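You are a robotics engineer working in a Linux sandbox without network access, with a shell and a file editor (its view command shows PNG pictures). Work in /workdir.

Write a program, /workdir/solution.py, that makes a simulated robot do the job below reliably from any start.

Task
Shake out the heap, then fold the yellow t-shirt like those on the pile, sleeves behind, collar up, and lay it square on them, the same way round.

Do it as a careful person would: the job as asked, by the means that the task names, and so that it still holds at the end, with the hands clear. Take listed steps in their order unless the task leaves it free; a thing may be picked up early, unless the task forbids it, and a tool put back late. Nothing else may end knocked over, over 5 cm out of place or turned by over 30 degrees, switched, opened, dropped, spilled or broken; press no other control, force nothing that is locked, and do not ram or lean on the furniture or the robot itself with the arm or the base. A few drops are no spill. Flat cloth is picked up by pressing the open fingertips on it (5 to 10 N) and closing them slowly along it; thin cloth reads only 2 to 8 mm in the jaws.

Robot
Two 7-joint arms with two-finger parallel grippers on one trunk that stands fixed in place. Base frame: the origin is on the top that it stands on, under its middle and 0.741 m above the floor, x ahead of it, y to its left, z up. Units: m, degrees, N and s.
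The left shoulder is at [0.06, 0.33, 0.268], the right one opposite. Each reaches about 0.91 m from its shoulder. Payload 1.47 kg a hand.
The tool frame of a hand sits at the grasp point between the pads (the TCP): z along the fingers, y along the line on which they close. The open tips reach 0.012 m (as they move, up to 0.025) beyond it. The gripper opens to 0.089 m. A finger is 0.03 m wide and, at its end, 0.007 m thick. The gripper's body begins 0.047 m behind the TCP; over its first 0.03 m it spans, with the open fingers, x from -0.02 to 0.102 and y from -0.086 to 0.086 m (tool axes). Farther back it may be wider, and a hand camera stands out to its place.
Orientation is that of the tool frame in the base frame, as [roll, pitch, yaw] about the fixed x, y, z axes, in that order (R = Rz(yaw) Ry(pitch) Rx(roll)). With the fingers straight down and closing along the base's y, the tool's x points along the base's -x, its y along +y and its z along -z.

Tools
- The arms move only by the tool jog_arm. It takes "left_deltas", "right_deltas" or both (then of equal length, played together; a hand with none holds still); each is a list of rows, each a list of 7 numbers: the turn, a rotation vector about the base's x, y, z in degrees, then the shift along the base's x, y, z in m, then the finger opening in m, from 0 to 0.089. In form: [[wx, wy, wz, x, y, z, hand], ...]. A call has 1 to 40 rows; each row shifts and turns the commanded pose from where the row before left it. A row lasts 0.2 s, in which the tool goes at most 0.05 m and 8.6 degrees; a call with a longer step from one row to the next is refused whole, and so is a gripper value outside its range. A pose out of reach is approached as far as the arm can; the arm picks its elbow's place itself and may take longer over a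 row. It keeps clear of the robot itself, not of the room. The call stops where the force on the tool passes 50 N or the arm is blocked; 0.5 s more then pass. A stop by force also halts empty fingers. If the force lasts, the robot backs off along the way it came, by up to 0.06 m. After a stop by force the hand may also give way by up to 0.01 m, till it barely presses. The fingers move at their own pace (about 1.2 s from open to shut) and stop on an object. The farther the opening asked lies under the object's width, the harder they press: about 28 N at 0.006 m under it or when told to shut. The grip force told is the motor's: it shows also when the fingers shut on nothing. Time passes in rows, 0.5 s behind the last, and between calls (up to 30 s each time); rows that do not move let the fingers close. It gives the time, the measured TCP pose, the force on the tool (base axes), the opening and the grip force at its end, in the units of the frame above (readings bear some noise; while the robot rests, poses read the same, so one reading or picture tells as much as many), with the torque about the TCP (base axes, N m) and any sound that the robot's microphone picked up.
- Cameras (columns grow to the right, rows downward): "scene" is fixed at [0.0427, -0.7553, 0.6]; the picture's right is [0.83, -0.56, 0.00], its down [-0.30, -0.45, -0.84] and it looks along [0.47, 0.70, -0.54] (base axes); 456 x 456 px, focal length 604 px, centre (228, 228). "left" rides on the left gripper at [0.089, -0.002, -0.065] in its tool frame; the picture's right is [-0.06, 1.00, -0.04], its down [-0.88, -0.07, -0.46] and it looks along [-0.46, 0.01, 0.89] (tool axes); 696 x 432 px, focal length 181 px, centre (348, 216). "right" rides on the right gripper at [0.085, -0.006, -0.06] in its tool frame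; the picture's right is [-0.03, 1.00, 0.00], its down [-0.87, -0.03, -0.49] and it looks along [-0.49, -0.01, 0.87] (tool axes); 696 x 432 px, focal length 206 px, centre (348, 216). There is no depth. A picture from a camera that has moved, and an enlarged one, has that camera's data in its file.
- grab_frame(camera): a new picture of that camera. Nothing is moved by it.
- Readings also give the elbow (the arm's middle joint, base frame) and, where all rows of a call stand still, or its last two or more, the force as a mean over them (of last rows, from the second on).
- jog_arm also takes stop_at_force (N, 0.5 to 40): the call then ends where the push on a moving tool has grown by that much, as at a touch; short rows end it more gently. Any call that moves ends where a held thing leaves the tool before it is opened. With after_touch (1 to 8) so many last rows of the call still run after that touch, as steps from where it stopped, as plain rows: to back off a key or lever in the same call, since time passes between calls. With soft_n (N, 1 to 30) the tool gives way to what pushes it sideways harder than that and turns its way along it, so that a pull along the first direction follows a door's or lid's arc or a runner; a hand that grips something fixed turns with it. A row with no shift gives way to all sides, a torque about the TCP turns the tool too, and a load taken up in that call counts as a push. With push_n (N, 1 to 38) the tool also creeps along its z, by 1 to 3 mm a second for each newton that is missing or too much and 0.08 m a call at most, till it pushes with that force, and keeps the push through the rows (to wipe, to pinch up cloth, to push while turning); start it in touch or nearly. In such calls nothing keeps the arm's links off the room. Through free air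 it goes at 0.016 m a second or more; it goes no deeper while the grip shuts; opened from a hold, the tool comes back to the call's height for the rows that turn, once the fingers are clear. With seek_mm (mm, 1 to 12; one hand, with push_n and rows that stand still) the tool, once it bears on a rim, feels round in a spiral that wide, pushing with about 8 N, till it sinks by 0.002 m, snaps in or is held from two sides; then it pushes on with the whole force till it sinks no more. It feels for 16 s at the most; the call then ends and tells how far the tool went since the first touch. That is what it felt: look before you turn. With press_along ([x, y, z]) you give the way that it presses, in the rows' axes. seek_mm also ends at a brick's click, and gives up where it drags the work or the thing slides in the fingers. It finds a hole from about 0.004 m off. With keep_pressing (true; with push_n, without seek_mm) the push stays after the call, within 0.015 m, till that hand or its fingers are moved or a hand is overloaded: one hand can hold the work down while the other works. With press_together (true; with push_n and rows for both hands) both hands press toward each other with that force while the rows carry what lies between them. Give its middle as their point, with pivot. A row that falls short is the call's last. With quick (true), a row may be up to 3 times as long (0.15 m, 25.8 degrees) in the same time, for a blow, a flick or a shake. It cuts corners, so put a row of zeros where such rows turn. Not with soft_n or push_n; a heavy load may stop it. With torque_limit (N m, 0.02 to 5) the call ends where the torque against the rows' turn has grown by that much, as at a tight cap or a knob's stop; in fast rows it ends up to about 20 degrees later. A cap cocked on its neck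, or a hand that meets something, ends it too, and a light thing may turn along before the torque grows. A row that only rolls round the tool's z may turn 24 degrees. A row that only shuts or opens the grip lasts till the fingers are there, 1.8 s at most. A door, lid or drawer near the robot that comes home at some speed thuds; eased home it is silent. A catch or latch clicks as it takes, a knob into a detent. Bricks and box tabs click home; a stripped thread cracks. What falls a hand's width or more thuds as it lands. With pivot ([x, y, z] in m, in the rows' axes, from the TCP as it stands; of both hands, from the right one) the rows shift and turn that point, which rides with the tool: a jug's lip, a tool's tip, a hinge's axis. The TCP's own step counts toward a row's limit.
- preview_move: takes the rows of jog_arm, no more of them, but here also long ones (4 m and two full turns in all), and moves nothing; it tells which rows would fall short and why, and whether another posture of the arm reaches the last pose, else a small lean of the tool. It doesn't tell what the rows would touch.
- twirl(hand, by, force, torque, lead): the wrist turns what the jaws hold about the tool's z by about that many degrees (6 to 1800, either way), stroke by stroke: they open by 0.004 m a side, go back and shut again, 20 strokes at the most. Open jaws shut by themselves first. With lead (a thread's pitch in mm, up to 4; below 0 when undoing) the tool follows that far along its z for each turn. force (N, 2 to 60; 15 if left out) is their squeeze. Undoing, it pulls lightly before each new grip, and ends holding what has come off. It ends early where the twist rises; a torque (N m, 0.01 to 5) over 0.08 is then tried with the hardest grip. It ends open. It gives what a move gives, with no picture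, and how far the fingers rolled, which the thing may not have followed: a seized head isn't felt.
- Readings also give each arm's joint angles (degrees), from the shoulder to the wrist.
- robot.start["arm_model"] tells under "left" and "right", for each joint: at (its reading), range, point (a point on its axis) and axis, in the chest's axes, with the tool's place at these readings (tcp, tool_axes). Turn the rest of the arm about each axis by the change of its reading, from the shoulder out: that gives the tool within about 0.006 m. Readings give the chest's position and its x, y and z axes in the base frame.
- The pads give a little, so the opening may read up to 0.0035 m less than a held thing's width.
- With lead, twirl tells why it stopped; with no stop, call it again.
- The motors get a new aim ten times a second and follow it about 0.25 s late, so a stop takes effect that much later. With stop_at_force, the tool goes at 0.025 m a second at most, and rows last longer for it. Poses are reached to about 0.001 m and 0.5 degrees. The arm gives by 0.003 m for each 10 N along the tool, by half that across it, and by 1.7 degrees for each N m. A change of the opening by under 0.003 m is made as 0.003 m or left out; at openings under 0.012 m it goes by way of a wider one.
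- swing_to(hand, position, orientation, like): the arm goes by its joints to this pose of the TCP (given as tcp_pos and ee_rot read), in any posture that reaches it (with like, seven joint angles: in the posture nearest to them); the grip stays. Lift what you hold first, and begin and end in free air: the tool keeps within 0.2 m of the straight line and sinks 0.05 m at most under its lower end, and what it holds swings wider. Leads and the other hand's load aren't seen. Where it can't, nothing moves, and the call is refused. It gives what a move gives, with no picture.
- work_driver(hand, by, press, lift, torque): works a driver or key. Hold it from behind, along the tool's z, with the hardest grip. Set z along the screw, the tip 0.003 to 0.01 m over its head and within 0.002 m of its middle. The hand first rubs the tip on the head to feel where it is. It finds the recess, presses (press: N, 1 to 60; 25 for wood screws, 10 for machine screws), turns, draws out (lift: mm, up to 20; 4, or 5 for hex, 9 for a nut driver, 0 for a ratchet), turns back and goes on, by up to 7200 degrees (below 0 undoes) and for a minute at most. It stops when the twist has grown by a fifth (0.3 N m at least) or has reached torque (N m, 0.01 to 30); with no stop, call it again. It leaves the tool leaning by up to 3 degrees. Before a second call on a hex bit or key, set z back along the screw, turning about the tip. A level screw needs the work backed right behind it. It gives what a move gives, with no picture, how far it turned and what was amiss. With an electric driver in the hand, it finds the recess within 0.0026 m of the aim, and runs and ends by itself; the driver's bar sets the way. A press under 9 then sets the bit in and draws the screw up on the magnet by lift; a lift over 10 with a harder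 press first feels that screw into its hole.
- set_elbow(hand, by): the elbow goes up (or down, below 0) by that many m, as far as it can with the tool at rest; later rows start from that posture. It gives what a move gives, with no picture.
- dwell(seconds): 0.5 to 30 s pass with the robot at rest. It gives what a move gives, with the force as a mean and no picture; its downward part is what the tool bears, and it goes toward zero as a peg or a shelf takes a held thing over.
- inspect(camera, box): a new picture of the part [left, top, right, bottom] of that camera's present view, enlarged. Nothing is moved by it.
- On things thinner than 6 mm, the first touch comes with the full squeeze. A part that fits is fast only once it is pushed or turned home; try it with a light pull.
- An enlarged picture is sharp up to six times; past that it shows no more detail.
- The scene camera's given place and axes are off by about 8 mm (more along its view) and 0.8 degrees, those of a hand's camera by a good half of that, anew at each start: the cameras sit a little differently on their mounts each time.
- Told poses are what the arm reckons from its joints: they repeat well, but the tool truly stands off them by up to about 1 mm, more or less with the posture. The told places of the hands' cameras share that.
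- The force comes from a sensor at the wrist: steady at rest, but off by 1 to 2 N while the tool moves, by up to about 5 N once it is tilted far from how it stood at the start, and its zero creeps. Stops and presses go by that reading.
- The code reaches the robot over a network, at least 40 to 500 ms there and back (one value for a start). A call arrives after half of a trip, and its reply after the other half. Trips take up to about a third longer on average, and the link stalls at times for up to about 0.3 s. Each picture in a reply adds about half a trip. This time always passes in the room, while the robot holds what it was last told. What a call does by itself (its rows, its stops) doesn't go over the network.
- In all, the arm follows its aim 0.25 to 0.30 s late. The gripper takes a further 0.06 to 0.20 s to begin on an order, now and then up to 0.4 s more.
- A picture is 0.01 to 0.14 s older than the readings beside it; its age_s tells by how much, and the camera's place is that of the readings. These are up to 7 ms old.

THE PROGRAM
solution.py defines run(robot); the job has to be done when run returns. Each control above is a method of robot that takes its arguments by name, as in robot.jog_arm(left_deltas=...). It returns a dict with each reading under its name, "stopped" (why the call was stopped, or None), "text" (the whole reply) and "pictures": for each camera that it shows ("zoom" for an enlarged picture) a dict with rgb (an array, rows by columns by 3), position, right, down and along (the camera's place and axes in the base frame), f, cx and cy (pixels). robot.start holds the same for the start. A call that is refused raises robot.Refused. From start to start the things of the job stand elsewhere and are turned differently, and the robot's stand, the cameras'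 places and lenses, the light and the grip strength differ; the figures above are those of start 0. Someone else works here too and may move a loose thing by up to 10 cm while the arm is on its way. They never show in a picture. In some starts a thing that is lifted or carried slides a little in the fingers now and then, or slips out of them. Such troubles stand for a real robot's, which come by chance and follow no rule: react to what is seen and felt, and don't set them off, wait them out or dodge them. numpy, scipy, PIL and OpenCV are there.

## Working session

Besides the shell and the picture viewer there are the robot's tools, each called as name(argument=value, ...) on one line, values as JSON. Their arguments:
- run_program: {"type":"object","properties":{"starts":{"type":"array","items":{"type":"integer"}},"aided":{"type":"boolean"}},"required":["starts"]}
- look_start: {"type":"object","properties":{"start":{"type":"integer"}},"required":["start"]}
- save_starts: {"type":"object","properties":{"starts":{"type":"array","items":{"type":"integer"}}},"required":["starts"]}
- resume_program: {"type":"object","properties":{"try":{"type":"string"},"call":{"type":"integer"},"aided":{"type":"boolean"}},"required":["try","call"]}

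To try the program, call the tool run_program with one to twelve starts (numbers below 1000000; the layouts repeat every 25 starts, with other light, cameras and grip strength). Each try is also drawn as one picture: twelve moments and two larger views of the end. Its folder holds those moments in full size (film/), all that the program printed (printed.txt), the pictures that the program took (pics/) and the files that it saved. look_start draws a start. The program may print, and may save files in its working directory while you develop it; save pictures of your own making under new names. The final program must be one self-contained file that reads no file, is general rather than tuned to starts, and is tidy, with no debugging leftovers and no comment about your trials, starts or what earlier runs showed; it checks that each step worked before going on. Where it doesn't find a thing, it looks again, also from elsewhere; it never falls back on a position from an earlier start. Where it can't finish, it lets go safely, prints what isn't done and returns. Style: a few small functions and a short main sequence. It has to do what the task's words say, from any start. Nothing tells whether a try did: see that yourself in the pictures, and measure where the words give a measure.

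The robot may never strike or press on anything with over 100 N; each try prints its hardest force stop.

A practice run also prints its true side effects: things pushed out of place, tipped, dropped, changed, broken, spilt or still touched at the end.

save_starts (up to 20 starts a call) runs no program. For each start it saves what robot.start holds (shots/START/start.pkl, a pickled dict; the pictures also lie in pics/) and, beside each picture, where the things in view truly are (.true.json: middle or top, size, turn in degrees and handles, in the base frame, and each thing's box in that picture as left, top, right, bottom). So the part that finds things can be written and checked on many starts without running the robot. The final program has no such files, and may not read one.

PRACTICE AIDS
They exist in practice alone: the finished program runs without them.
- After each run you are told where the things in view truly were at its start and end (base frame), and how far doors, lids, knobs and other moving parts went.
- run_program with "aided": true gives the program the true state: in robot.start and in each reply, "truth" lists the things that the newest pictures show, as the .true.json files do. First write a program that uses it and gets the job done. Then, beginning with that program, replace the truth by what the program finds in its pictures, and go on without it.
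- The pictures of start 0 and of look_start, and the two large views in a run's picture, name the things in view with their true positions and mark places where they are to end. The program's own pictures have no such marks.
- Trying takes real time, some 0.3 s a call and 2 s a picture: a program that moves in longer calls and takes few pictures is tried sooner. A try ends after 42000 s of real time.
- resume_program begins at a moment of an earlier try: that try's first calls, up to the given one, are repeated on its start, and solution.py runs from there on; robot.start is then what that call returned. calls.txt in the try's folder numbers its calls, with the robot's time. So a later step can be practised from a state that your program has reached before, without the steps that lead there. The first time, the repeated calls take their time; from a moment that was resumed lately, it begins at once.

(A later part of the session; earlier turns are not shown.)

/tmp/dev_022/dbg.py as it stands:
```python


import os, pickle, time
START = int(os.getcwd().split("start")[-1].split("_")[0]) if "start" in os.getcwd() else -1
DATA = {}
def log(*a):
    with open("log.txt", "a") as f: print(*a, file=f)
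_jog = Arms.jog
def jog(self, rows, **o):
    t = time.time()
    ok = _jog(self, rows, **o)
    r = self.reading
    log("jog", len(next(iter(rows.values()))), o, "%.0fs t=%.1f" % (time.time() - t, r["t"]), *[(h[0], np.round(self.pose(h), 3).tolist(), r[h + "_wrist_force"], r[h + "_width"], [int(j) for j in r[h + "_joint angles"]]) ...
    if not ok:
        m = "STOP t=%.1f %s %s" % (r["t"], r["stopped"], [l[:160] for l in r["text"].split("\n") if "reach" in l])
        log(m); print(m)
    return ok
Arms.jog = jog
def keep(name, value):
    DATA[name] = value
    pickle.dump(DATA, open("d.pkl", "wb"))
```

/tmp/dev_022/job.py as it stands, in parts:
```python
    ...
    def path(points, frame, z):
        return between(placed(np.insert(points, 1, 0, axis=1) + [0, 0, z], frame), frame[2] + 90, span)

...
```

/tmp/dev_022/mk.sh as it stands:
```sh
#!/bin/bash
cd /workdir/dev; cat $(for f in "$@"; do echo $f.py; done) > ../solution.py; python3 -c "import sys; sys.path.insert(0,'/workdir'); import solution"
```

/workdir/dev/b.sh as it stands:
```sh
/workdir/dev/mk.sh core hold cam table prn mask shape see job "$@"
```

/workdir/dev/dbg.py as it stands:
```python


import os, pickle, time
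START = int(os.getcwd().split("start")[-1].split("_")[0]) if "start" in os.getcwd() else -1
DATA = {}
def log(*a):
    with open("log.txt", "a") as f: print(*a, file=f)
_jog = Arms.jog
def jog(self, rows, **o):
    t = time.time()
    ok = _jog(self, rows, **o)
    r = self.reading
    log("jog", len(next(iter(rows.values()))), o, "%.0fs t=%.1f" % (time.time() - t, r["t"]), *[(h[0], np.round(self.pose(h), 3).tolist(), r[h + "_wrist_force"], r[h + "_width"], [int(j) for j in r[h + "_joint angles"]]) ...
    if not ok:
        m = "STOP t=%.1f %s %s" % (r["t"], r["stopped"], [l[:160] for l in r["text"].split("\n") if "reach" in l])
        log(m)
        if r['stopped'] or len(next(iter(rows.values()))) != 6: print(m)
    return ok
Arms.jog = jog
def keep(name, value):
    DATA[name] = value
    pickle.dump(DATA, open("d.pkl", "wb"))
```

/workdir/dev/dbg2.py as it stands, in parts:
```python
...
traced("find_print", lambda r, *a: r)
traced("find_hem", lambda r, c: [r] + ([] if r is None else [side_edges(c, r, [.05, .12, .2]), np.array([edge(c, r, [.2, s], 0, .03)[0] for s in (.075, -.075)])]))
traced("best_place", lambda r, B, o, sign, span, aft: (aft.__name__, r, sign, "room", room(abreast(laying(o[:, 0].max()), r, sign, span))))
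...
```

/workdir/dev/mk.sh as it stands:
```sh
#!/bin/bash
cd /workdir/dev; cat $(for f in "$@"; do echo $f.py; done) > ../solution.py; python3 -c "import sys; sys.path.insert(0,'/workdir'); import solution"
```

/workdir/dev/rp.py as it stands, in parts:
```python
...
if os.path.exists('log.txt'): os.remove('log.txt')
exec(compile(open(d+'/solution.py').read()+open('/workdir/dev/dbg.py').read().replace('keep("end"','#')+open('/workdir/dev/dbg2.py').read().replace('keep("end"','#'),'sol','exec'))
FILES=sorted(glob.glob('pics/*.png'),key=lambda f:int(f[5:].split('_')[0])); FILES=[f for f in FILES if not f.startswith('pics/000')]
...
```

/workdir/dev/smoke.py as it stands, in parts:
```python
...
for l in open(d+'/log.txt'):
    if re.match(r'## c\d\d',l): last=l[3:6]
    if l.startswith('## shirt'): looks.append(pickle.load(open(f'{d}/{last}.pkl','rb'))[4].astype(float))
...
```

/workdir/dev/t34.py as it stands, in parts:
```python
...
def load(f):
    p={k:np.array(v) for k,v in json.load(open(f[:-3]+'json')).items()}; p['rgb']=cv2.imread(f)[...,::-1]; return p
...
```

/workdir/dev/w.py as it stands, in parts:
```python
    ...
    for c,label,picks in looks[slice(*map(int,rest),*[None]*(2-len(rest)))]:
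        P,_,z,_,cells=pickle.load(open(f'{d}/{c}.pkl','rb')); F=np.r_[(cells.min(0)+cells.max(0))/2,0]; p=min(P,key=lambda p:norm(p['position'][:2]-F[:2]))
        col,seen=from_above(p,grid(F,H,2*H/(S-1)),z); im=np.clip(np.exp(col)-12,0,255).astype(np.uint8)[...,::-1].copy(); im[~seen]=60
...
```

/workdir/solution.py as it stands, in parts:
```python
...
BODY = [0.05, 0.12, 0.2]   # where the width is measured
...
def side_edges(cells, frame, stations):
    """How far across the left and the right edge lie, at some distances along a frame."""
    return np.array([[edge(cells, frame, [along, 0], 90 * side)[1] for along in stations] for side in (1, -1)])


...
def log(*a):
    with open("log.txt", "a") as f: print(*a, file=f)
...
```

run_program(starts=[800,803,811,813,816,838], aided=true)

```text
start 800: the program crashed; ended at 124 s after 99 calls; force stops 0; side effects: none; picture: runs/059_start800/film.png
truly, at the start (base frame, m): yellow t-shirt middle [0.414, -0.262, 0.031], its own corners (two of the hem, then the upper outer ends) [[0.353, -0.211, 0.0], [0.411, -0.255, 0.0], [0.382, -0.368, 0.0], [0.426, -0.169, 0.0]], the middle of its top edge [0.459, -0.336, 0.004], 20% lying open; folded t-shirt middle [0.213, 0.15, 0.03], turned 113.0 degrees; folded t-shirt middle [0.212, 0.159, 0.009], turned 110.0 degrees
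truly, at the end (base frame, m): yellow t-shirt middle [0.377, -0.142, 0.004], its own corners (two of the hem, then the upper outer ends) [[0.456, -0.399, 0.007], [0.644, -0.161, 0.0], [0.425, 0.068, 0.007], [0.204, -0.234, 0.012]], the middle of its top edge [0.224, -0.017, 0.001], 92% lying open
Traceback (most recent call last):
  File "solution.py", line 1191, in run
    try: _run(robot)
         ~~~~^^^^^^^
  File "solution.py", line 1093, in run
    cells, hem = spread_out(arms, bench)
                 ~~~~~~~~~~^^^^^^^^^^^^^
  File "solution.py", line 973, in spread_out
    hem = hem_again(cells, trail, from_hem) if from_hem else find_hem(cells)
          ~~~~~~~~~^^^^^^^^^^^^^^^^^^^^^^^^
  File "solution.py", line 567, in hem_again
    hem = find_hem(cells, trail + np.arange(-45, 45))
  File "solution.py", line 1145, in g
    r = f(*a, **k); note(name, *show(r, *a)); return r
                                ~~~~^^^^^^^
TypeError: <lambda>() takes 2 positional arguments but 3 were given

start 803: the program crashed; ended at 133 s after 93 calls; force stops 0; side effects: none; picture: runs/059_start803/film.png
truly, at the start (base frame, m): yellow t-shirt middle [0.478, -0.181, 0.03], its own corners (two of the hem, then the upper outer ends) [[0.407, -0.146, 0.0], [0.474, -0.174, 0.0], [0.472, -0.291, -0.001], [0.468, -0.087, -0.001]], the middle of its top edge [0.54, -0.242, 0.004], 21% lying open; folded t-shirt middle [0.224, 0.201, 0.03], turned 112.0 degrees; folded t-shirt middle [0.227, 0.208, 0.008], turned 109.0 degrees
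truly, at the end (base frame, m): yellow t-shirt middle [0.385, -0.114, 0.003], its own corners (two of the hem, then the upper outer ends) [[0.482, -0.354, 0.013], [0.645, -0.094, 0.003], [0.386, 0.065, -0.001], [0.236, -0.216, 0.003]], the middle of its top edge [0.217, -0.008, 0.0], 91% lying open
Traceback (most recent call last):
  File "solution.py", line 1191, in run
    try: _run(robot)
         ~~~~^^^^^^^
  File "solution.py", line 1093, in run
    cells, hem = spread_out(arms, bench)
                 ~~~~~~~~~~^^^^^^^^^^^^^
  File "solution.py", line 973, in spread_out
    hem = hem_again(cells, trail, from_hem) if from_hem else find_hem(cells)
          ~~~~~~~~~^^^^^^^^^^^^^^^^^^^^^^^^
  File "solution.py", line 567, in hem_again
    hem = find_hem(cells, trail + np.arange(-45, 45))
  File "solution.py", line 1145, in g
    r = f(*a, **k); note(name, *show(r, *a)); return r
                                ~~~~^^^^^^^
TypeError: <lambda>() takes 2 positional arguments but 3 were given

start 811: the program crashed; ended at 140 s after 92 calls; force stops 0; side effects: none; picture: runs/059_start811/film.png
truly, at the start (base frame, m): yellow t-shirt middle [0.522, -0.235, 0.023], its own corners (two of the hem, then the upper outer ends) [[0.468, -0.176, -0.007], [0.52, -0.227, -0.007], [0.477, -0.336, -0.008], [0.546, -0.144, -0.008]], the middle of its top edge [0.557, -0.314, -0.004], 21% lying open; folded t-shirt middle [0.224, 0.203, 0.022], turned 138.0 degrees; folded t-shirt middle [0.218, 0.21, 0.001], turned 135.0 degrees
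truly, at the end (base frame, m): yellow t-shirt middle [0.42, -0.086, -0.004], its own corners (two of the hem, then the upper outer ends) [[0.56, -0.304, 0.0], [0.679, -0.039, -0.005], [0.416, 0.134, -0.008], [0.28, -0.208, -0.002]], the middle of its top edge [0.239, -0.005, -0.007], 92% lying open
Traceback (most recent call last):
  File "solution.py", line 1191, in run
    try: _run(robot)
         ~~~~^^^^^^^
  File "solution.py", line 1093, in run
    cells, hem = spread_out(arms, bench)
                 ~~~~~~~~~~^^^^^^^^^^^^^
  File "solution.py", line 973, in spread_out
    hem = hem_again(cells, trail, from_hem) if from_hem else find_hem(cells)
          ~~~~~~~~~^^^^^^^^^^^^^^^^^^^^^^^^
  File "solution.py", line 567, in hem_again
    hem = find_hem(cells, trail + np.arange(-45, 45))
  File "solution.py", line 1145, in g
    r = f(*a, **k); note(name, *show(r, *a)); return r
                                ~~~~^^^^^^^
TypeError: <lambda>() takes 2 positional arguments but 3 were given

start 813: the program crashed; ended at 136 s after 96 calls; force stops 0; side effects: none; picture: runs/059_start813/film.png
truly, at the start (base frame, m): yellow t-shirt middle [0.421, -0.149, 0.027], its own corners (two of the hem, then the upper outer ends) [[0.354, -0.107, -0.003], [0.418, -0.142, -0.003], [0.404, -0.258, -0.004], [0.421, -0.055, -0.004]], the middle of its top edge [0.476, -0.216, 0.0], 21% lying open
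truly, at the end (base frame, m): yellow t-shirt middle [0.446, -0.07, 0.001], its own corners (two of the hem, then the upper outer ends) [[0.715, -0.055, 0.001], [0.531, 0.182, -0.003], [0.295, 0.017, 0.003], [0.501, -0.258, 0.008]], the middle of its top edge [0.285, -0.185, -0.003], 91% lying open
Traceback (most recent call last):
  File "solution.py", line 1191, in run
    try: _run(robot)
         ~~~~^^^^^^^
  File "solution.py", line 1093, in run
    cells, hem = spread_out(arms, bench)
                 ~~~~~~~~~~^^^^^^^^^^^^^
  File "solution.py", line 973, in spread_out
    hem = hem_again(cells, trail, from_hem) if from_hem else find_hem(cells)
          ~~~~~~~~~^^^^^^^^^^^^^^^^^^^^^^^^
  File "solution.py", line 567, in hem_again
    hem = find_hem(cells, trail + np.arange(-45, 45))
  File "solution.py", line 1145, in g
    r = f(*a, **k); note(name, *show(r, *a)); return r
                                ~~~~^^^^^^^
TypeError: <lambda>() takes 2 positional arguments but 3 were given

start 816: the program crashed; ended at 114 s after 95 calls; force stops 0; side effects: none; picture: runs/059_start816/film.png
truly, at the start (base frame, m): yellow t-shirt middle [0.344, -0.306, 0.03], its own corners (two of the hem, then the upper outer ends) [[0.276, -0.265, 0.0], [0.341, -0.299, 0.0], [0.329, -0.415, -0.001], [0.342, -0.212, -0.001]], the middle of its top edge [0.401, -0.372, 0.004], 21% lying open
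truly, at the end (base frame, m): yellow t-shirt middle [0.359, -0.068, 0.003], its own corners (two of the hem, then the upper outer ends) [[0.53, -0.28, 0.004], [0.611, 0.015, 0.008], [0.302, 0.127, -0.001], [0.226, -0.216, 0.004]], the middle of its top edge [0.168, -0.011, 0.0], 92% lying open
Traceback (most recent call last):
  File "solution.py", line 1191, in run
    try: _run(robot)
         ~~~~^^^^^^^
  File "solution.py", line 1093, in run
    cells, hem = spread_out(arms, bench)
                 ~~~~~~~~~~^^^^^^^^^^^^^
  File "solution.py", line 973, in spread_out
    hem = hem_again(cells, trail, from_hem) if from_hem else find_hem(cells)
          ~~~~~~~~~^^^^^^^^^^^^^^^^^^^^^^^^
  File "solution.py", line 567, in hem_again
    hem = find_hem(cells, trail + np.arange(-45, 45))
  File "solution.py", line 1145, in g
    r = f(*a, **k); note(name, *show(r, *a)); return r
                                ~~~~^^^^^^^
TypeError: <lambda>() takes 2 positional arguments but 3 were given

start 838: the program crashed; ended at 138 s after 94 calls; force stops 0; side effects: none; picture: runs/059_start838/film.png
truly, at the start (base frame, m): yellow t-shirt middle [0.421, -0.149, 0.027], its own corners (two of the hem, then the upper outer ends) [[0.354, -0.107, -0.003], [0.418, -0.142, -0.003], [0.404, -0.258, -0.004], [0.421, -0.055, -0.004]], the middle of its top edge [0.476, -0.216, 0.0], 21% lying open
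truly, at the end (base frame, m): yellow t-shirt middle [0.451, -0.066, 0.001], its own corners (two of the hem, then the upper outer ends) [[0.71, -0.055, -0.003], [0.533, 0.185, 0.005], [0.29, 0.024, -0.001], [0.509, -0.259, 0.007]], the middle of its top edge [0.292, -0.183, -0.003], 90% lying open
Traceback (most recent call last):
  File "solution.py", line 1191, in run
    try: _run(robot)
         ~~~~^^^^^^^
  File "solution.py", line 1093, in run
    cells, hem = spread_out(arms, bench)
                 ~~~~~~~~~~^^^^^^^^^^^^^
  File "solution.py", line 973, in spread_out
    hem = hem_again(cells, trail, from_hem) if from_hem else find_hem(cells)
          ~~~~~~~~~^^^^^^^^^^^^^^^^^^^^^^^^
  File "solution.py", line 567, in hem_again
    hem = find_hem(cells, trail + np.arange(-45, 45))
  File "solution.py", line 1145, in g
    r = f(*a, **k); note(name, *show(r, *a)); return r
                                ~~~~^^^^^^^
TypeError: <lambda>() takes 2 positional arguments but 3 were given
```

```bash
cd /workdir; sed -i 's/traced("find_hem", lambda r, c:/traced("find_hem", lambda r, c, *a:/' dev/dbg.py dev/dbg2.py; dev/b.sh dbg dbg2 res x15; python3 dev/smoke.py 058_start775 2>&1 | tail -1; python3 - <<'E'
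import cv2,numpy as np
ims=[cv2.imread(f'/workdir/runs/057_start14/pics/000_{k}.png') for k in ('scene','left','right')]
cv2.imwrite('/tmp/a.png',np.hstack([cv2.resize(i,(i.shape[1]*432//i.shape[0],432)) for i in ims]))
E
```

```text
smoke done [5]
```

View /tmp/a.png

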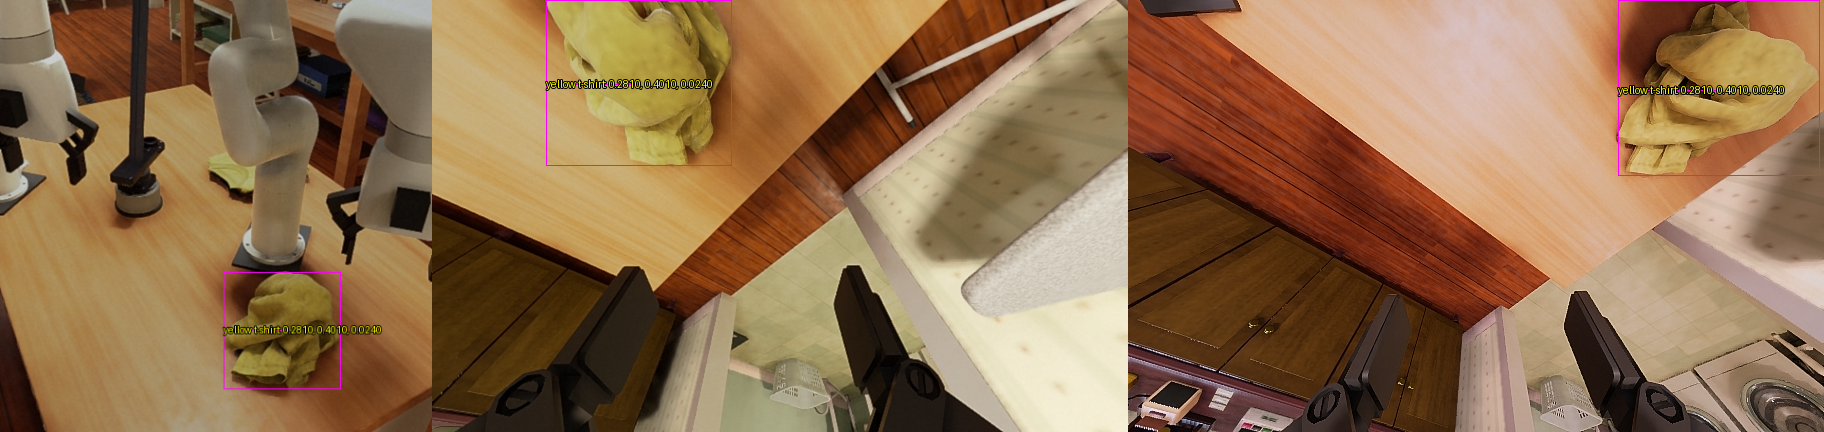

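run_program(starts=[814,800,803,811,813,816,838], aided=true)

```text
start 814: the program ran to its end; ended at 31 s after 37 calls; force stops 0; side effects: none; picture: runs/060_start814/film.png
truly, at the start (base frame, m): yellow t-shirt middle [0.281, 0.401, 0.024], its own corners (two of the hem, then the upper outer ends) [[0.221, 0.348, -0.006], [0.273, 0.4, -0.006], [0.381, 0.354, -0.007], [0.19, 0.427, -0.007]], the middle of its top edge [0.361, 0.435, -0.002], 21% lying open
truly, at the end (base frame, m): yellow t-shirt middle [0.281, 0.401, 0.024], its own corners (two of the hem, then the upper outer ends) [[0.221, 0.348, -0.006], [0.273, 0.4, -0.006], [0.381, 0.354, -0.007], [0.19, 0.427, -0.007]], the middle of its top edge [0.361, 0.435, -0.002], 21% lying open
FAILED t=26 the pile is not seen clearly
The shirt is not folded and on the pile: the pile is not seen clearly

start 800: the program ran to its end; ended at 169 s after 134 calls; force stops 0; side effects: none; picture: runs/060_start800/film.png
truly, at the start (base frame, m): yellow t-shirt middle [0.414, -0.262, 0.031], its own corners (two of the hem, then the upper outer ends) [[0.353, -0.211, 0.0], [0.411, -0.255, 0.0], [0.382, -0.368, 0.0], [0.426, -0.169, 0.0]], the middle of its top edge [0.459, -0.336, 0.004], 20% lying open; folded t-shirt middle [0.213, 0.15, 0.03], turned 113.0 degrees; folded t-shirt middle [0.212, 0.159, 0.009], turned 110.0 degrees
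truly, at the end (base frame, m): yellow t-shirt middle [0.37, -0.144, 0.005], its own corners (two of the hem, then the upper outer ends) [[0.473, -0.37, 0.003], [0.584, -0.231, 0.0], [0.272, -0.109, 0.007], [0.201, -0.228, 0.012]], the middle of its top edge [0.24, 0.009, 0.001], 69% lying open
FAILED t=166 a side does not fold behind
The shirt is not folded and on the pile: a side does not fold behind

start 803: the program ran to its end; ended at 248 s after 164 calls; force stops 0; side effects: none; picture: runs/060_start803/film.png
truly, at the start (base frame, m): yellow t-shirt middle [0.478, -0.181, 0.03], its own corners (two of the hem, then the upper outer ends) [[0.407, -0.146, 0.0], [0.474, -0.174, 0.0], [0.472, -0.291, -0.001], [0.468, -0.087, -0.001]], the middle of its top edge [0.54, -0.242, 0.004], 21% lying open; folded t-shirt middle [0.224, 0.201, 0.03], turned 112.0 degrees; folded t-shirt middle [0.227, 0.208, 0.008], turned 109.0 degrees
truly, at the end (base frame, m): yellow t-shirt middle [0.231, 0.205, 0.056], its own corners (two of the hem, then the upper outer ends) [[0.16, 0.114, 0.046], [0.15, 0.205, 0.043], [0.184, 0.161, 0.044], [0.169, 0.213, 0.063]], the middle of its top edge [0.123, 0.169, 0.042], 26% lying open
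mm centre [-7,0] corners [[88,100],[-97,77],[-102,-75],[90,-95]] own_corners [[93,70],[68,-32],[55,23],[48,-32]] neck [106,-6] top 0.046
mm centre [-6,-1] corners [[93,83],[-97,77],[-102,-76],[90,-96]] own_corners [[94,56],[68,-32],[54,22],[48,-32]] neck [107,-9] top 0.046
end t=245 ([0.009, -0.0], -2.0, 0.037) [-0.119 -0.107] [0.122 0.097]

start 811: the program ran to its end; ended at 255 s after 163 calls; force stops 0; side effects: none; picture: runs/060_start811/film.png
truly, at the start (base frame, m): yellow t-shirt middle [0.522, -0.235, 0.023], its own corners (two of the hem, then the upper outer ends) [[0.468, -0.176, -0.007], [0.52, -0.227, -0.007], [0.477, -0.336, -0.008], [0.546, -0.144, -0.008]], the middle of its top edge [0.557, -0.314, -0.004], 21% lying open; folded t-shirt middle [0.224, 0.203, 0.022], turned 138.0 degrees; folded t-shirt middle [0.218, 0.21, 0.001], turned 135.0 degrees
truly, at the end (base frame, m): yellow t-shirt middle [0.231, 0.21, 0.047], its own corners (two of the hem, then the upper outer ends) [[0.212, 0.1, 0.041], [0.153, 0.169, 0.038], [0.227, 0.167, 0.047], [0.183, 0.171, 0.059]], the middle of its top edge [0.145, 0.14, 0.035], 26% lying open
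mm centre [-11,1] corners [[99,-80],[82,102],[-89,85],[-107,-83]] own_corners [[87,68],[72,-31],[25,26],[51,-10]] neck [99,-16] top 0.043
mm centre [-10,0] corners [[99,-81],[90,86],[-89,86],[-108,-83]] own_corners [[84,59],[72,-31],[24,26],[51,-10]] neck [99,-17] top 0.044
end t=251 ([0.003, -0.007], -3.9, 0.035) [-0.122 -0.108] [0.108 0.094]

start 813: the program ran to its end; ended at 244 s after 165 calls; force stops 0; side effects: none; picture: runs/060_start813/film.png
truly, at the start (base frame, m): yellow t-shirt middle [0.421, -0.149, 0.027], its own corners (two of the hem, then the upper outer ends) [[0.354, -0.107, -0.003], [0.418, -0.142, -0.003], [0.404, -0.258, -0.004], [0.421, -0.055, -0.004]], the middle of its top edge [0.476, -0.216, 0.0], 21% lying open
truly, at the end (base frame, m): yellow t-shirt middle [0.269, 0.265, 0.053], its own corners (two of the hem, then the upper outer ends) [[0.226, 0.177, 0.044], [0.195, 0.229, 0.051], [0.256, 0.223, 0.057], [0.222, 0.289, 0.069]], the middle of its top edge [0.203, 0.183, 0.038], 25% lying open
mm centre [-16,5] corners [[81,-89],[91,95],[-113,88],[-114,-74]] own_corners [[76,37],[59,-25],[24,25],[-1,-46]] neck [90,16] top 0.041
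mm centre [-16,4] corners [[80,-91],[97,80],[-110,88],[-115,-75]] own_corners [[77,33],[61,-25],[23,23],[-1,-47]] neck [89,12] top 0.04
end t=241 ([-0.004, 0.01], -2.1, 0.036) [-0.128 -0.099] [0.106 0.095]

start 816: the program ran to its end; ended at 223 s after 170 calls; force stops 0; side effects: none; picture: runs/060_start816/film.png
truly, at the start (base frame, m): yellow t-shirt middle [0.344, -0.306, 0.03], its own corners (two of the hem, then the upper outer ends) [[0.276, -0.265, 0.0], [0.341, -0.299, 0.0], [0.329, -0.415, -0.001], [0.342, -0.212, -0.001]], the middle of its top edge [0.401, -0.372, 0.004], 21% lying open
truly, at the end (base frame, m): yellow t-shirt middle [0.173, 0.186, 0.054], its own corners (two of the hem, then the upper outer ends) [[0.149, 0.094, 0.047], [0.091, 0.147, 0.049], [0.167, 0.145, 0.048], [0.111, 0.172, 0.061]], the middle of its top edge [0.113, 0.089, 0.042], 26% lying open
mm centre [-6,3] corners [[95,-78],[94,102],[-104,81],[-105,-77]] own_corners [[82,43],[75,-39],[31,23],[43,-39]] neck [107,16] top 0.04
mm centre [-6,1] corners [[96,-78],[93,94],[-103,81],[-104,-76]] own_corners [[82,38],[75,-40],[30,21],[43,-40]] neck [108,13] top 0.042
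end t=222 ([0.009, 0.013], -0.4, 0.034) [-0.118 -0.098] [0.121 0.098]

start 838: the program ran to its end; ended at 250 s after 166 calls; force stops 0; side effects: none; picture: runs/060_start838/film.png
truly, at the start (base frame, m): yellow t-shirt middle [0.421, -0.149, 0.027], its own corners (two of the hem, then the upper outer ends) [[0.354, -0.107, -0.003], [0.418, -0.142, -0.003], [0.404, -0.258, -0.004], [0.421, -0.055, -0.004]], the middle of its top edge [0.476, -0.216, 0.0], 21% lying open
truly, at the end (base frame, m): yellow t-shirt middle [0.264, 0.265, 0.053], its own corners (two of the hem, then the upper outer ends) [[0.234, 0.155, 0.043], [0.167, 0.234, 0.048], [0.246, 0.224, 0.053], [0.211, 0.277, 0.069]], the middle of its top edge [0.197, 0.183, 0.039], 26% lying open
mm centre [-15,-1] corners [[87,-85],[86,99],[-111,80],[-106,-88]] own_corners [[89,62],[75,-50],[27,14],[13,-49]] neck [90,8] top 0.045
mm centre [-15,-3] corners [[87,-85],[86,89],[-109,80],[-106,-88]] own_corners [[85,52],[75,-51],[27,13],[13,-49]] neck [91,6] top 0.045
end t=247 ([-0.003, 0.006], -0.7, 0.033) [-0.124 -0.112] [0.111 0.093]
```

```bash
cd /workdir; grep "^##" runs/060_start814/log.txt | cut -c1-110; grep "^## centred\|^## pinch\|^## find_hem\|^## shirt" runs/060_start800/log.txt | cut -c1-170; python3 dev/w.py 300 6 060_start800:2; python3 - <<'E'
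import cv2,glob,numpy as np
a=cv2.imread('/tmp/a.png'); ims=[cv2.resize(cv2.imread(f),(900,450)) for f in sorted(glob.glob('/workdir/runs/060_start800/v_c*.png'))[-2:]]
cv2.imwrite('/tmp/a.png',np.vstack([a,np.hstack(ims)]))
E
```

```text
## find_print [-0.077, -0.477, 38.153] 0.471
## find_print [-0.075, -0.482, 43.992] 0.401
## find_print [-0.024, -0.52, 34.232] 0.206
## print_near None 0
## find_print [-0.032, 0.457, 162.513] 0.457
## find_print [-0.09, 0.485, 162.101] 0.17
## find_print [-0.044, 0.485, 23.084] 0.378
## print_near None 0
## find_print [-0.117, -0.079, 121.869] 0.467
## find_print [-0.133, -0.075, 147.472] 0.353
## find_print [-0.2, -0.081, 71.835] 0.293
## print_near None 0
## find_print [-0.225, 0.241, 137.474] 0.571
## find_print [-0.243, 0.246, 140.285] 0.46
## find_print [-0.226, 0.237, 142.084] 0.666
## print_near [-0.226, 0.237, 142.084, 0.034] 0
## find_print [-0.266, 0.253, 32.684] 0.22
## find_print [-0.226, 0.254, 140.486] 0.927
## find_print [-0.232, 0.204, 201.299] 0.313
## find_print [-0.203, 0.283, 59.877] 0.339
## find_print [-0.252, 0.192, -14.099] 0.166
## find_print [-0.262, 0.198, -7.803] 0.03
## find_print [-0.207, 0.185, -25.741] 0.185
## find_print [-0.21, 0.084, 60.58] 0.245
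## FAILED the pile is not seen clearly
## shirt [0.214, 0.149, 203.303] -0.001 0.033 None
## find_hem None
## pinch 0.04 [0.0071, 0.0053] [0.005, 0.002]
## shirt [0.213, 0.15, 203.448] -0.001 0.033 None
## find_hem [0.395, -0.018, 286.0] [[0.158, 0.157, 0.168], [-0.157, -0.158, -0.173]] [0.279, 0.28]
## pinch 0.032 [0.0036, 0.002] [0.002, 0.001]
## shirt [0.213, 0.149, 203.467] -0.002 0.033 None
## find_hem [0.562, -0.284, 144.5] [[0.161, 0.16, 0.156], [-0.159, -0.161, -0.163]] [0.42, 0.428]
## centred [0.565, -0.286, 144.266] [[0.161, 0.16, 0.157, 0.191, 0.165], [-0.157, -0.161, -0.162, -0.211, -0.177]]
## pinch 0.045 [0.0044, 0.0036] [0.003, 0.002]
## shirt [0.213, 0.149, 203.405] -0.002 0.033 None
## pinch 0.045 [0.0053, 0.0048] [0.003, 0.003]
## shirt [0.213, 0.149, 203.406] -0.002 0.033 None
```

View /tmp/a.png

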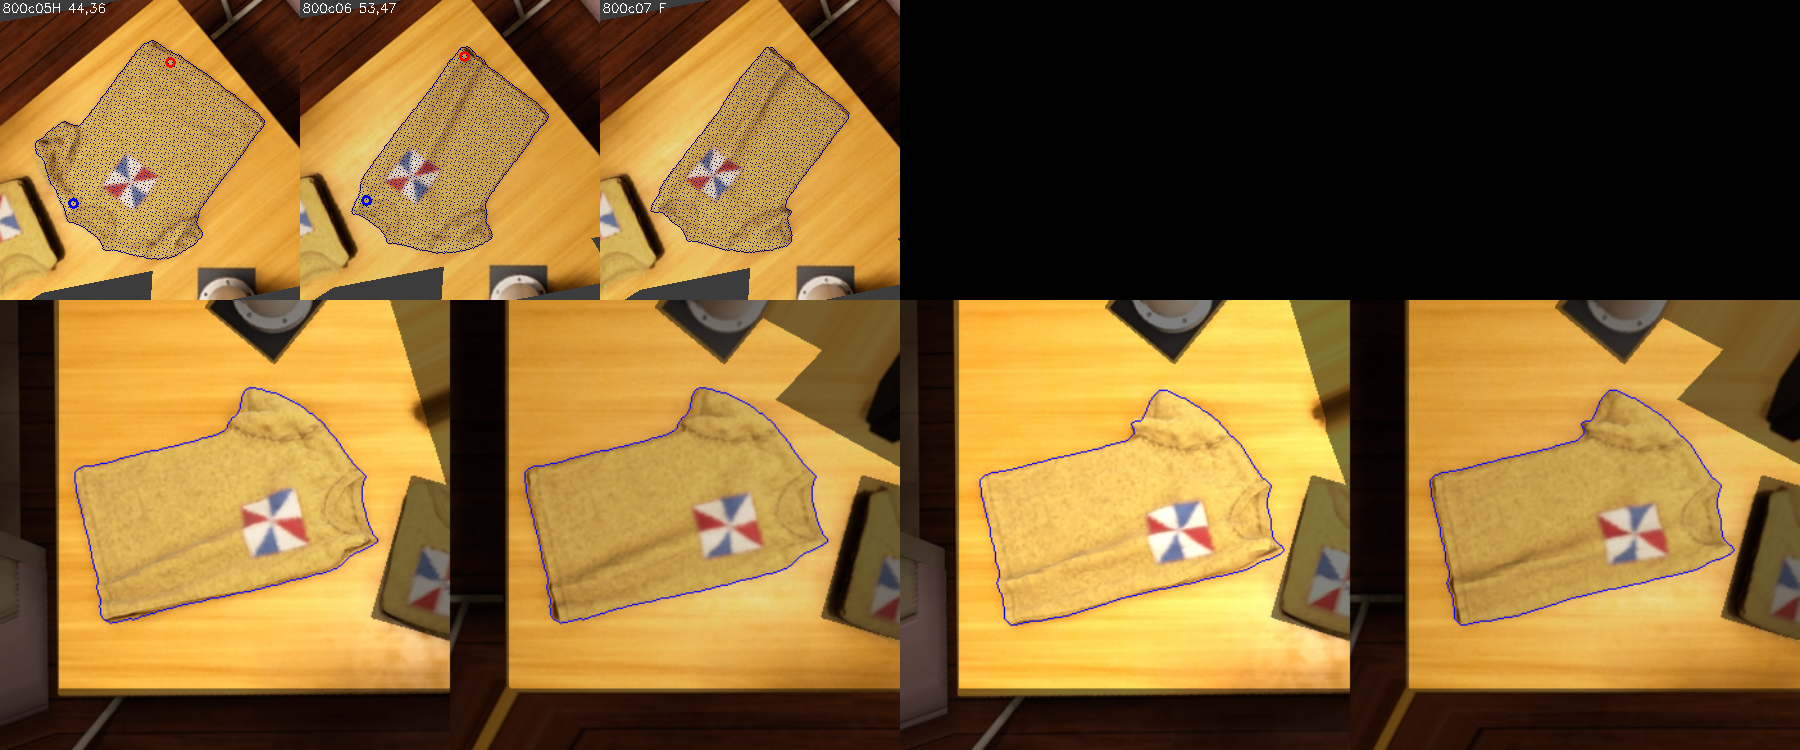

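```bash
cd /workdir; dev/b.sh; cat > dev/k2.py <<'E'
# k2.py glob... : edge beyond the crease after each side fold (mm)
import sys,glob,re,pickle; sys.path.insert(0,'/workdir')
import os; os.chdir('/tmp')
from solution import *
for g in sys.argv[1:]:
  for d in sorted(glob.glob('/workdir/runs/'+g+'*')):
    if not os.path.exists(d+'/log.txt'): continue
    CR=np.array(eval(re.search(r'CREASE = np.array\((.*?)\)',open(d+'/solution.py').read())[1])); looks=[]; F=None
    for l in open(d+'/log.txt'):
        if re.match(r'## c\d\d',l): last=l[3:6]
        if l.startswith('## centred') and F is None: F=np.array(eval(l[11:l.index(']')+1])); looks=[last]
        if F is not None and l.startswith('## shirt'): looks.append(last)
    if len(looks)<3: continue
    C=[pickle.load(open(f'{d}/{c}.pkl','rb'))[4].astype(float) for c in looks[:3]]; st=np.arange(.05,.38,.04); mm=lambda x:np.round(1000*np.array(x)).astype(int)
    l,r=side_edges(C[1],F,BODY).mean(1); drawn=l-side_edges(C[0],F,BODY)[0].mean(); cr=np.interp(st,*CR.T[:2])
    a=-side_edges(C[1],F,st)[1]-cr; b=side_edges(C[2],F,st)[0]-drawn-cr
    print(d[-12:].replace('_start',' '),mm([a.min(),a.max()]),mm(drawn),mm(l-r),mm([b.min(),b.max()]),end=' | ')
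E
python3 dev/k2.py 054 056 058 060; grep -n "step fold_side" -A14 runs/060_start800/log.txt | head -16 | sed 's/, \[[-0-9, ]*\])/)/g' | cut -c1-240
```

```text
054 705 [11 19] -23 225 [13 18] | 054 712 [ 8 15] -23 226 [17 23] | 054 715 [ 3 27] -20 240 [13 19] | 054 718 [11 18] -21 231 [15 19] | 054 719 [12 24] -15 243 [10 15] | 054 727 [12 14] -18 235 [11 16] | 054 729 [ 9 18] -25 224 [15 20] | 054 732 [ 6 29] -15 242 [ 8 13] | 054 734 [13 19] -18 237 [10 15] | 054 741 [ 7 14] -17 228 [12 19] | 054 745 [ 9 16] -17 235 [ 9 14] | 054 747 [14 22] -24 238 [15 17] | 056 751 [19 24] -14 251 [13 17] | 056 754 [12 24] -17 243 [12 15] | 056 755 [15 24] -18 244 [11 13] | 056 759 [13 18] -18 240 [ 7 15] | 056 760 [ 8 19] -18 244 [ 9 13] | 056 762 [17 22] -18 244 [ 7 12] | 056 765 [16 22] -17 242 [ 2 12] | 056 766 [ 1 11] -16 231 [14 21] | 056 768 [18 26] -18 244 [ 5 12] | 056 769 [18 22] -14 250 [ 3 10] | 056 772 [17 24] -23 238 [13 19] | 058 775 [14 22] -18 243 [ 6 12] | 058 777 [14 19] -19 239 [ 7 12] | 058 778 [11 15] -20 235 [17 24] | 058 779 [15 24] -19 243 [10 14] | 058 780 [ 8 22] -20 237 [12 14] | 058 781 [13 16] -20 235 [16 23] | 058 782 [ 4 14] -24 226 [17 23] | 058 786 [ 8 20] -15 237 [12 18] | 058 788 [13 18] -18 239 [11 17] | 058 791 [24 30] -25 248 [13 17] | 058 795 [20 26] -18 246 [ 7 10] | 058 798 [ 7 29] -18 238 [ 1 16] | 060 800 [20 33] -19 244 [ 65 125] | 060 803 [15 23] -19 237 [ 9 17] | 060 811 [13 20] -19 237 [ 9 14] | 060 813 [15 25] -22 242 [ 2 10] | 060 816 [11 19] -16 239 [ 3 10] | 060 838 [19 24] -18 248 [ 6 11] | 92:## step fold_side {}
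93-jog 5 {'quick': True} 2s t=122.3 ('l', [0.282, 0.012, 0.159, -34.1, -0.304, 0.085], [-0.4, 0.3, 0.4], 0.0452) ('r', [0.595, -0.203, 0.16, -34.5, 0.304, -0.088], [0.5, -0.2, 0.2], 0.0449)
94-jog 5 {} 1s t=127.7 ('l', [0.283, 0.011, 0.049, -34.6, -0.026, 0.139], [-0.2, 0.1, 0.2], 0.0452) ('r', [0.594, -0.203, 0.047, -34.5, -0.108, 0.196], [0.0, -0.1, -0.4], 0.0449)
95-jog 1 {'stop_at_force': 12} 11s t=130.7 ('l', [0.282, 0.012, 0.009, -34.6, -0.026, 0.139], [0.4, -0.1, 0.3], 0.0452) ('r', [0.594, -0.204, 0.01, -34.5, 0.052, -0.278], [-0.1, 0.0, 0.1], 0.0449)
96-jog 3 {'push_n': 7} 10s t=131.9 ('l', [0.282, 0.011, 0.001, -34.6, -0.026, 0.139], [-0.5, 1.0, 3.5], 0.0456) ('r', [0.595, -0.204, 0.001, -34.5, 0.052, -0.278], [-0.4, -0.4, 0.7], 0.0449)
97-jog 4 {'push_n': 7} 14s t=133.4 ('l', [0.283, 0.011, 0.001, -34.6, -0.0, -0.0], [-1.3, 1.7, 7.4], 0.0456) ('r', [0.596, -0.203, 0.0, -34.6, 0.329, -0.227], [-2.0, -0.6, 6.9], 0.0452)
98-jog 8 {'push_n': 7} 37s t=136.2 ('l', [0.284, 0.01, 0.003, -34.3, 0.248, -0.169], [-0.1, -0.8, 5.8], 0.0044) ('r', [0.596, -0.204, 0.002, -34.6, 0.304, -0.088], [-0.4, -0.2, 5.9], 0.0036)
99-## pinch 0.045 [0.0044, 0.0036] [0.003, 0.002]
100-jog 19 {} 63s t=140.6 ('l', [0.282, 0.014, 0.007, -34.8, -0.246, 0.171], [-0.1, -0.5, 1.9], 0.0041) ('r', [0.594, -0.202, 0.005, -34.4, 0.03, 0.222], [-0.9, -0.7, 3.1], 0.0036)
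101-jog 6 {} 21s t=142.4 ('l', [0.283, 0.014, 0.075, -34.8, -0.246, 0.171], [-0.1, 0.1, 0.4], 0.0352) ('r', [0.593, -0.202, 0.071, -34.4, 0.03, 0.222], [-0.4, -0.1, -0.2], 0.0343)
102-jog 6 {'quick': True} 1s t=144.2 ('l', [0.389, 0.21, 0.549, -29.963, 20.478, -12.132], [1.0, 0.8, -0.7], 0.0887) ('r', [0.391, -0.26, 0.55, 10.885, 16.811, 3.134], [-0.1, 0.1, 0.1], 0.0887)
103-## find_print [0.253, 0.163, 23.329] 0.954
104-## find_print [0.254, 0.166, 23.481] 0.946
105-## print_near [0.253, 0.165, 203.405, 0.036] 0.033
106-## c06 0.107 0.339
```

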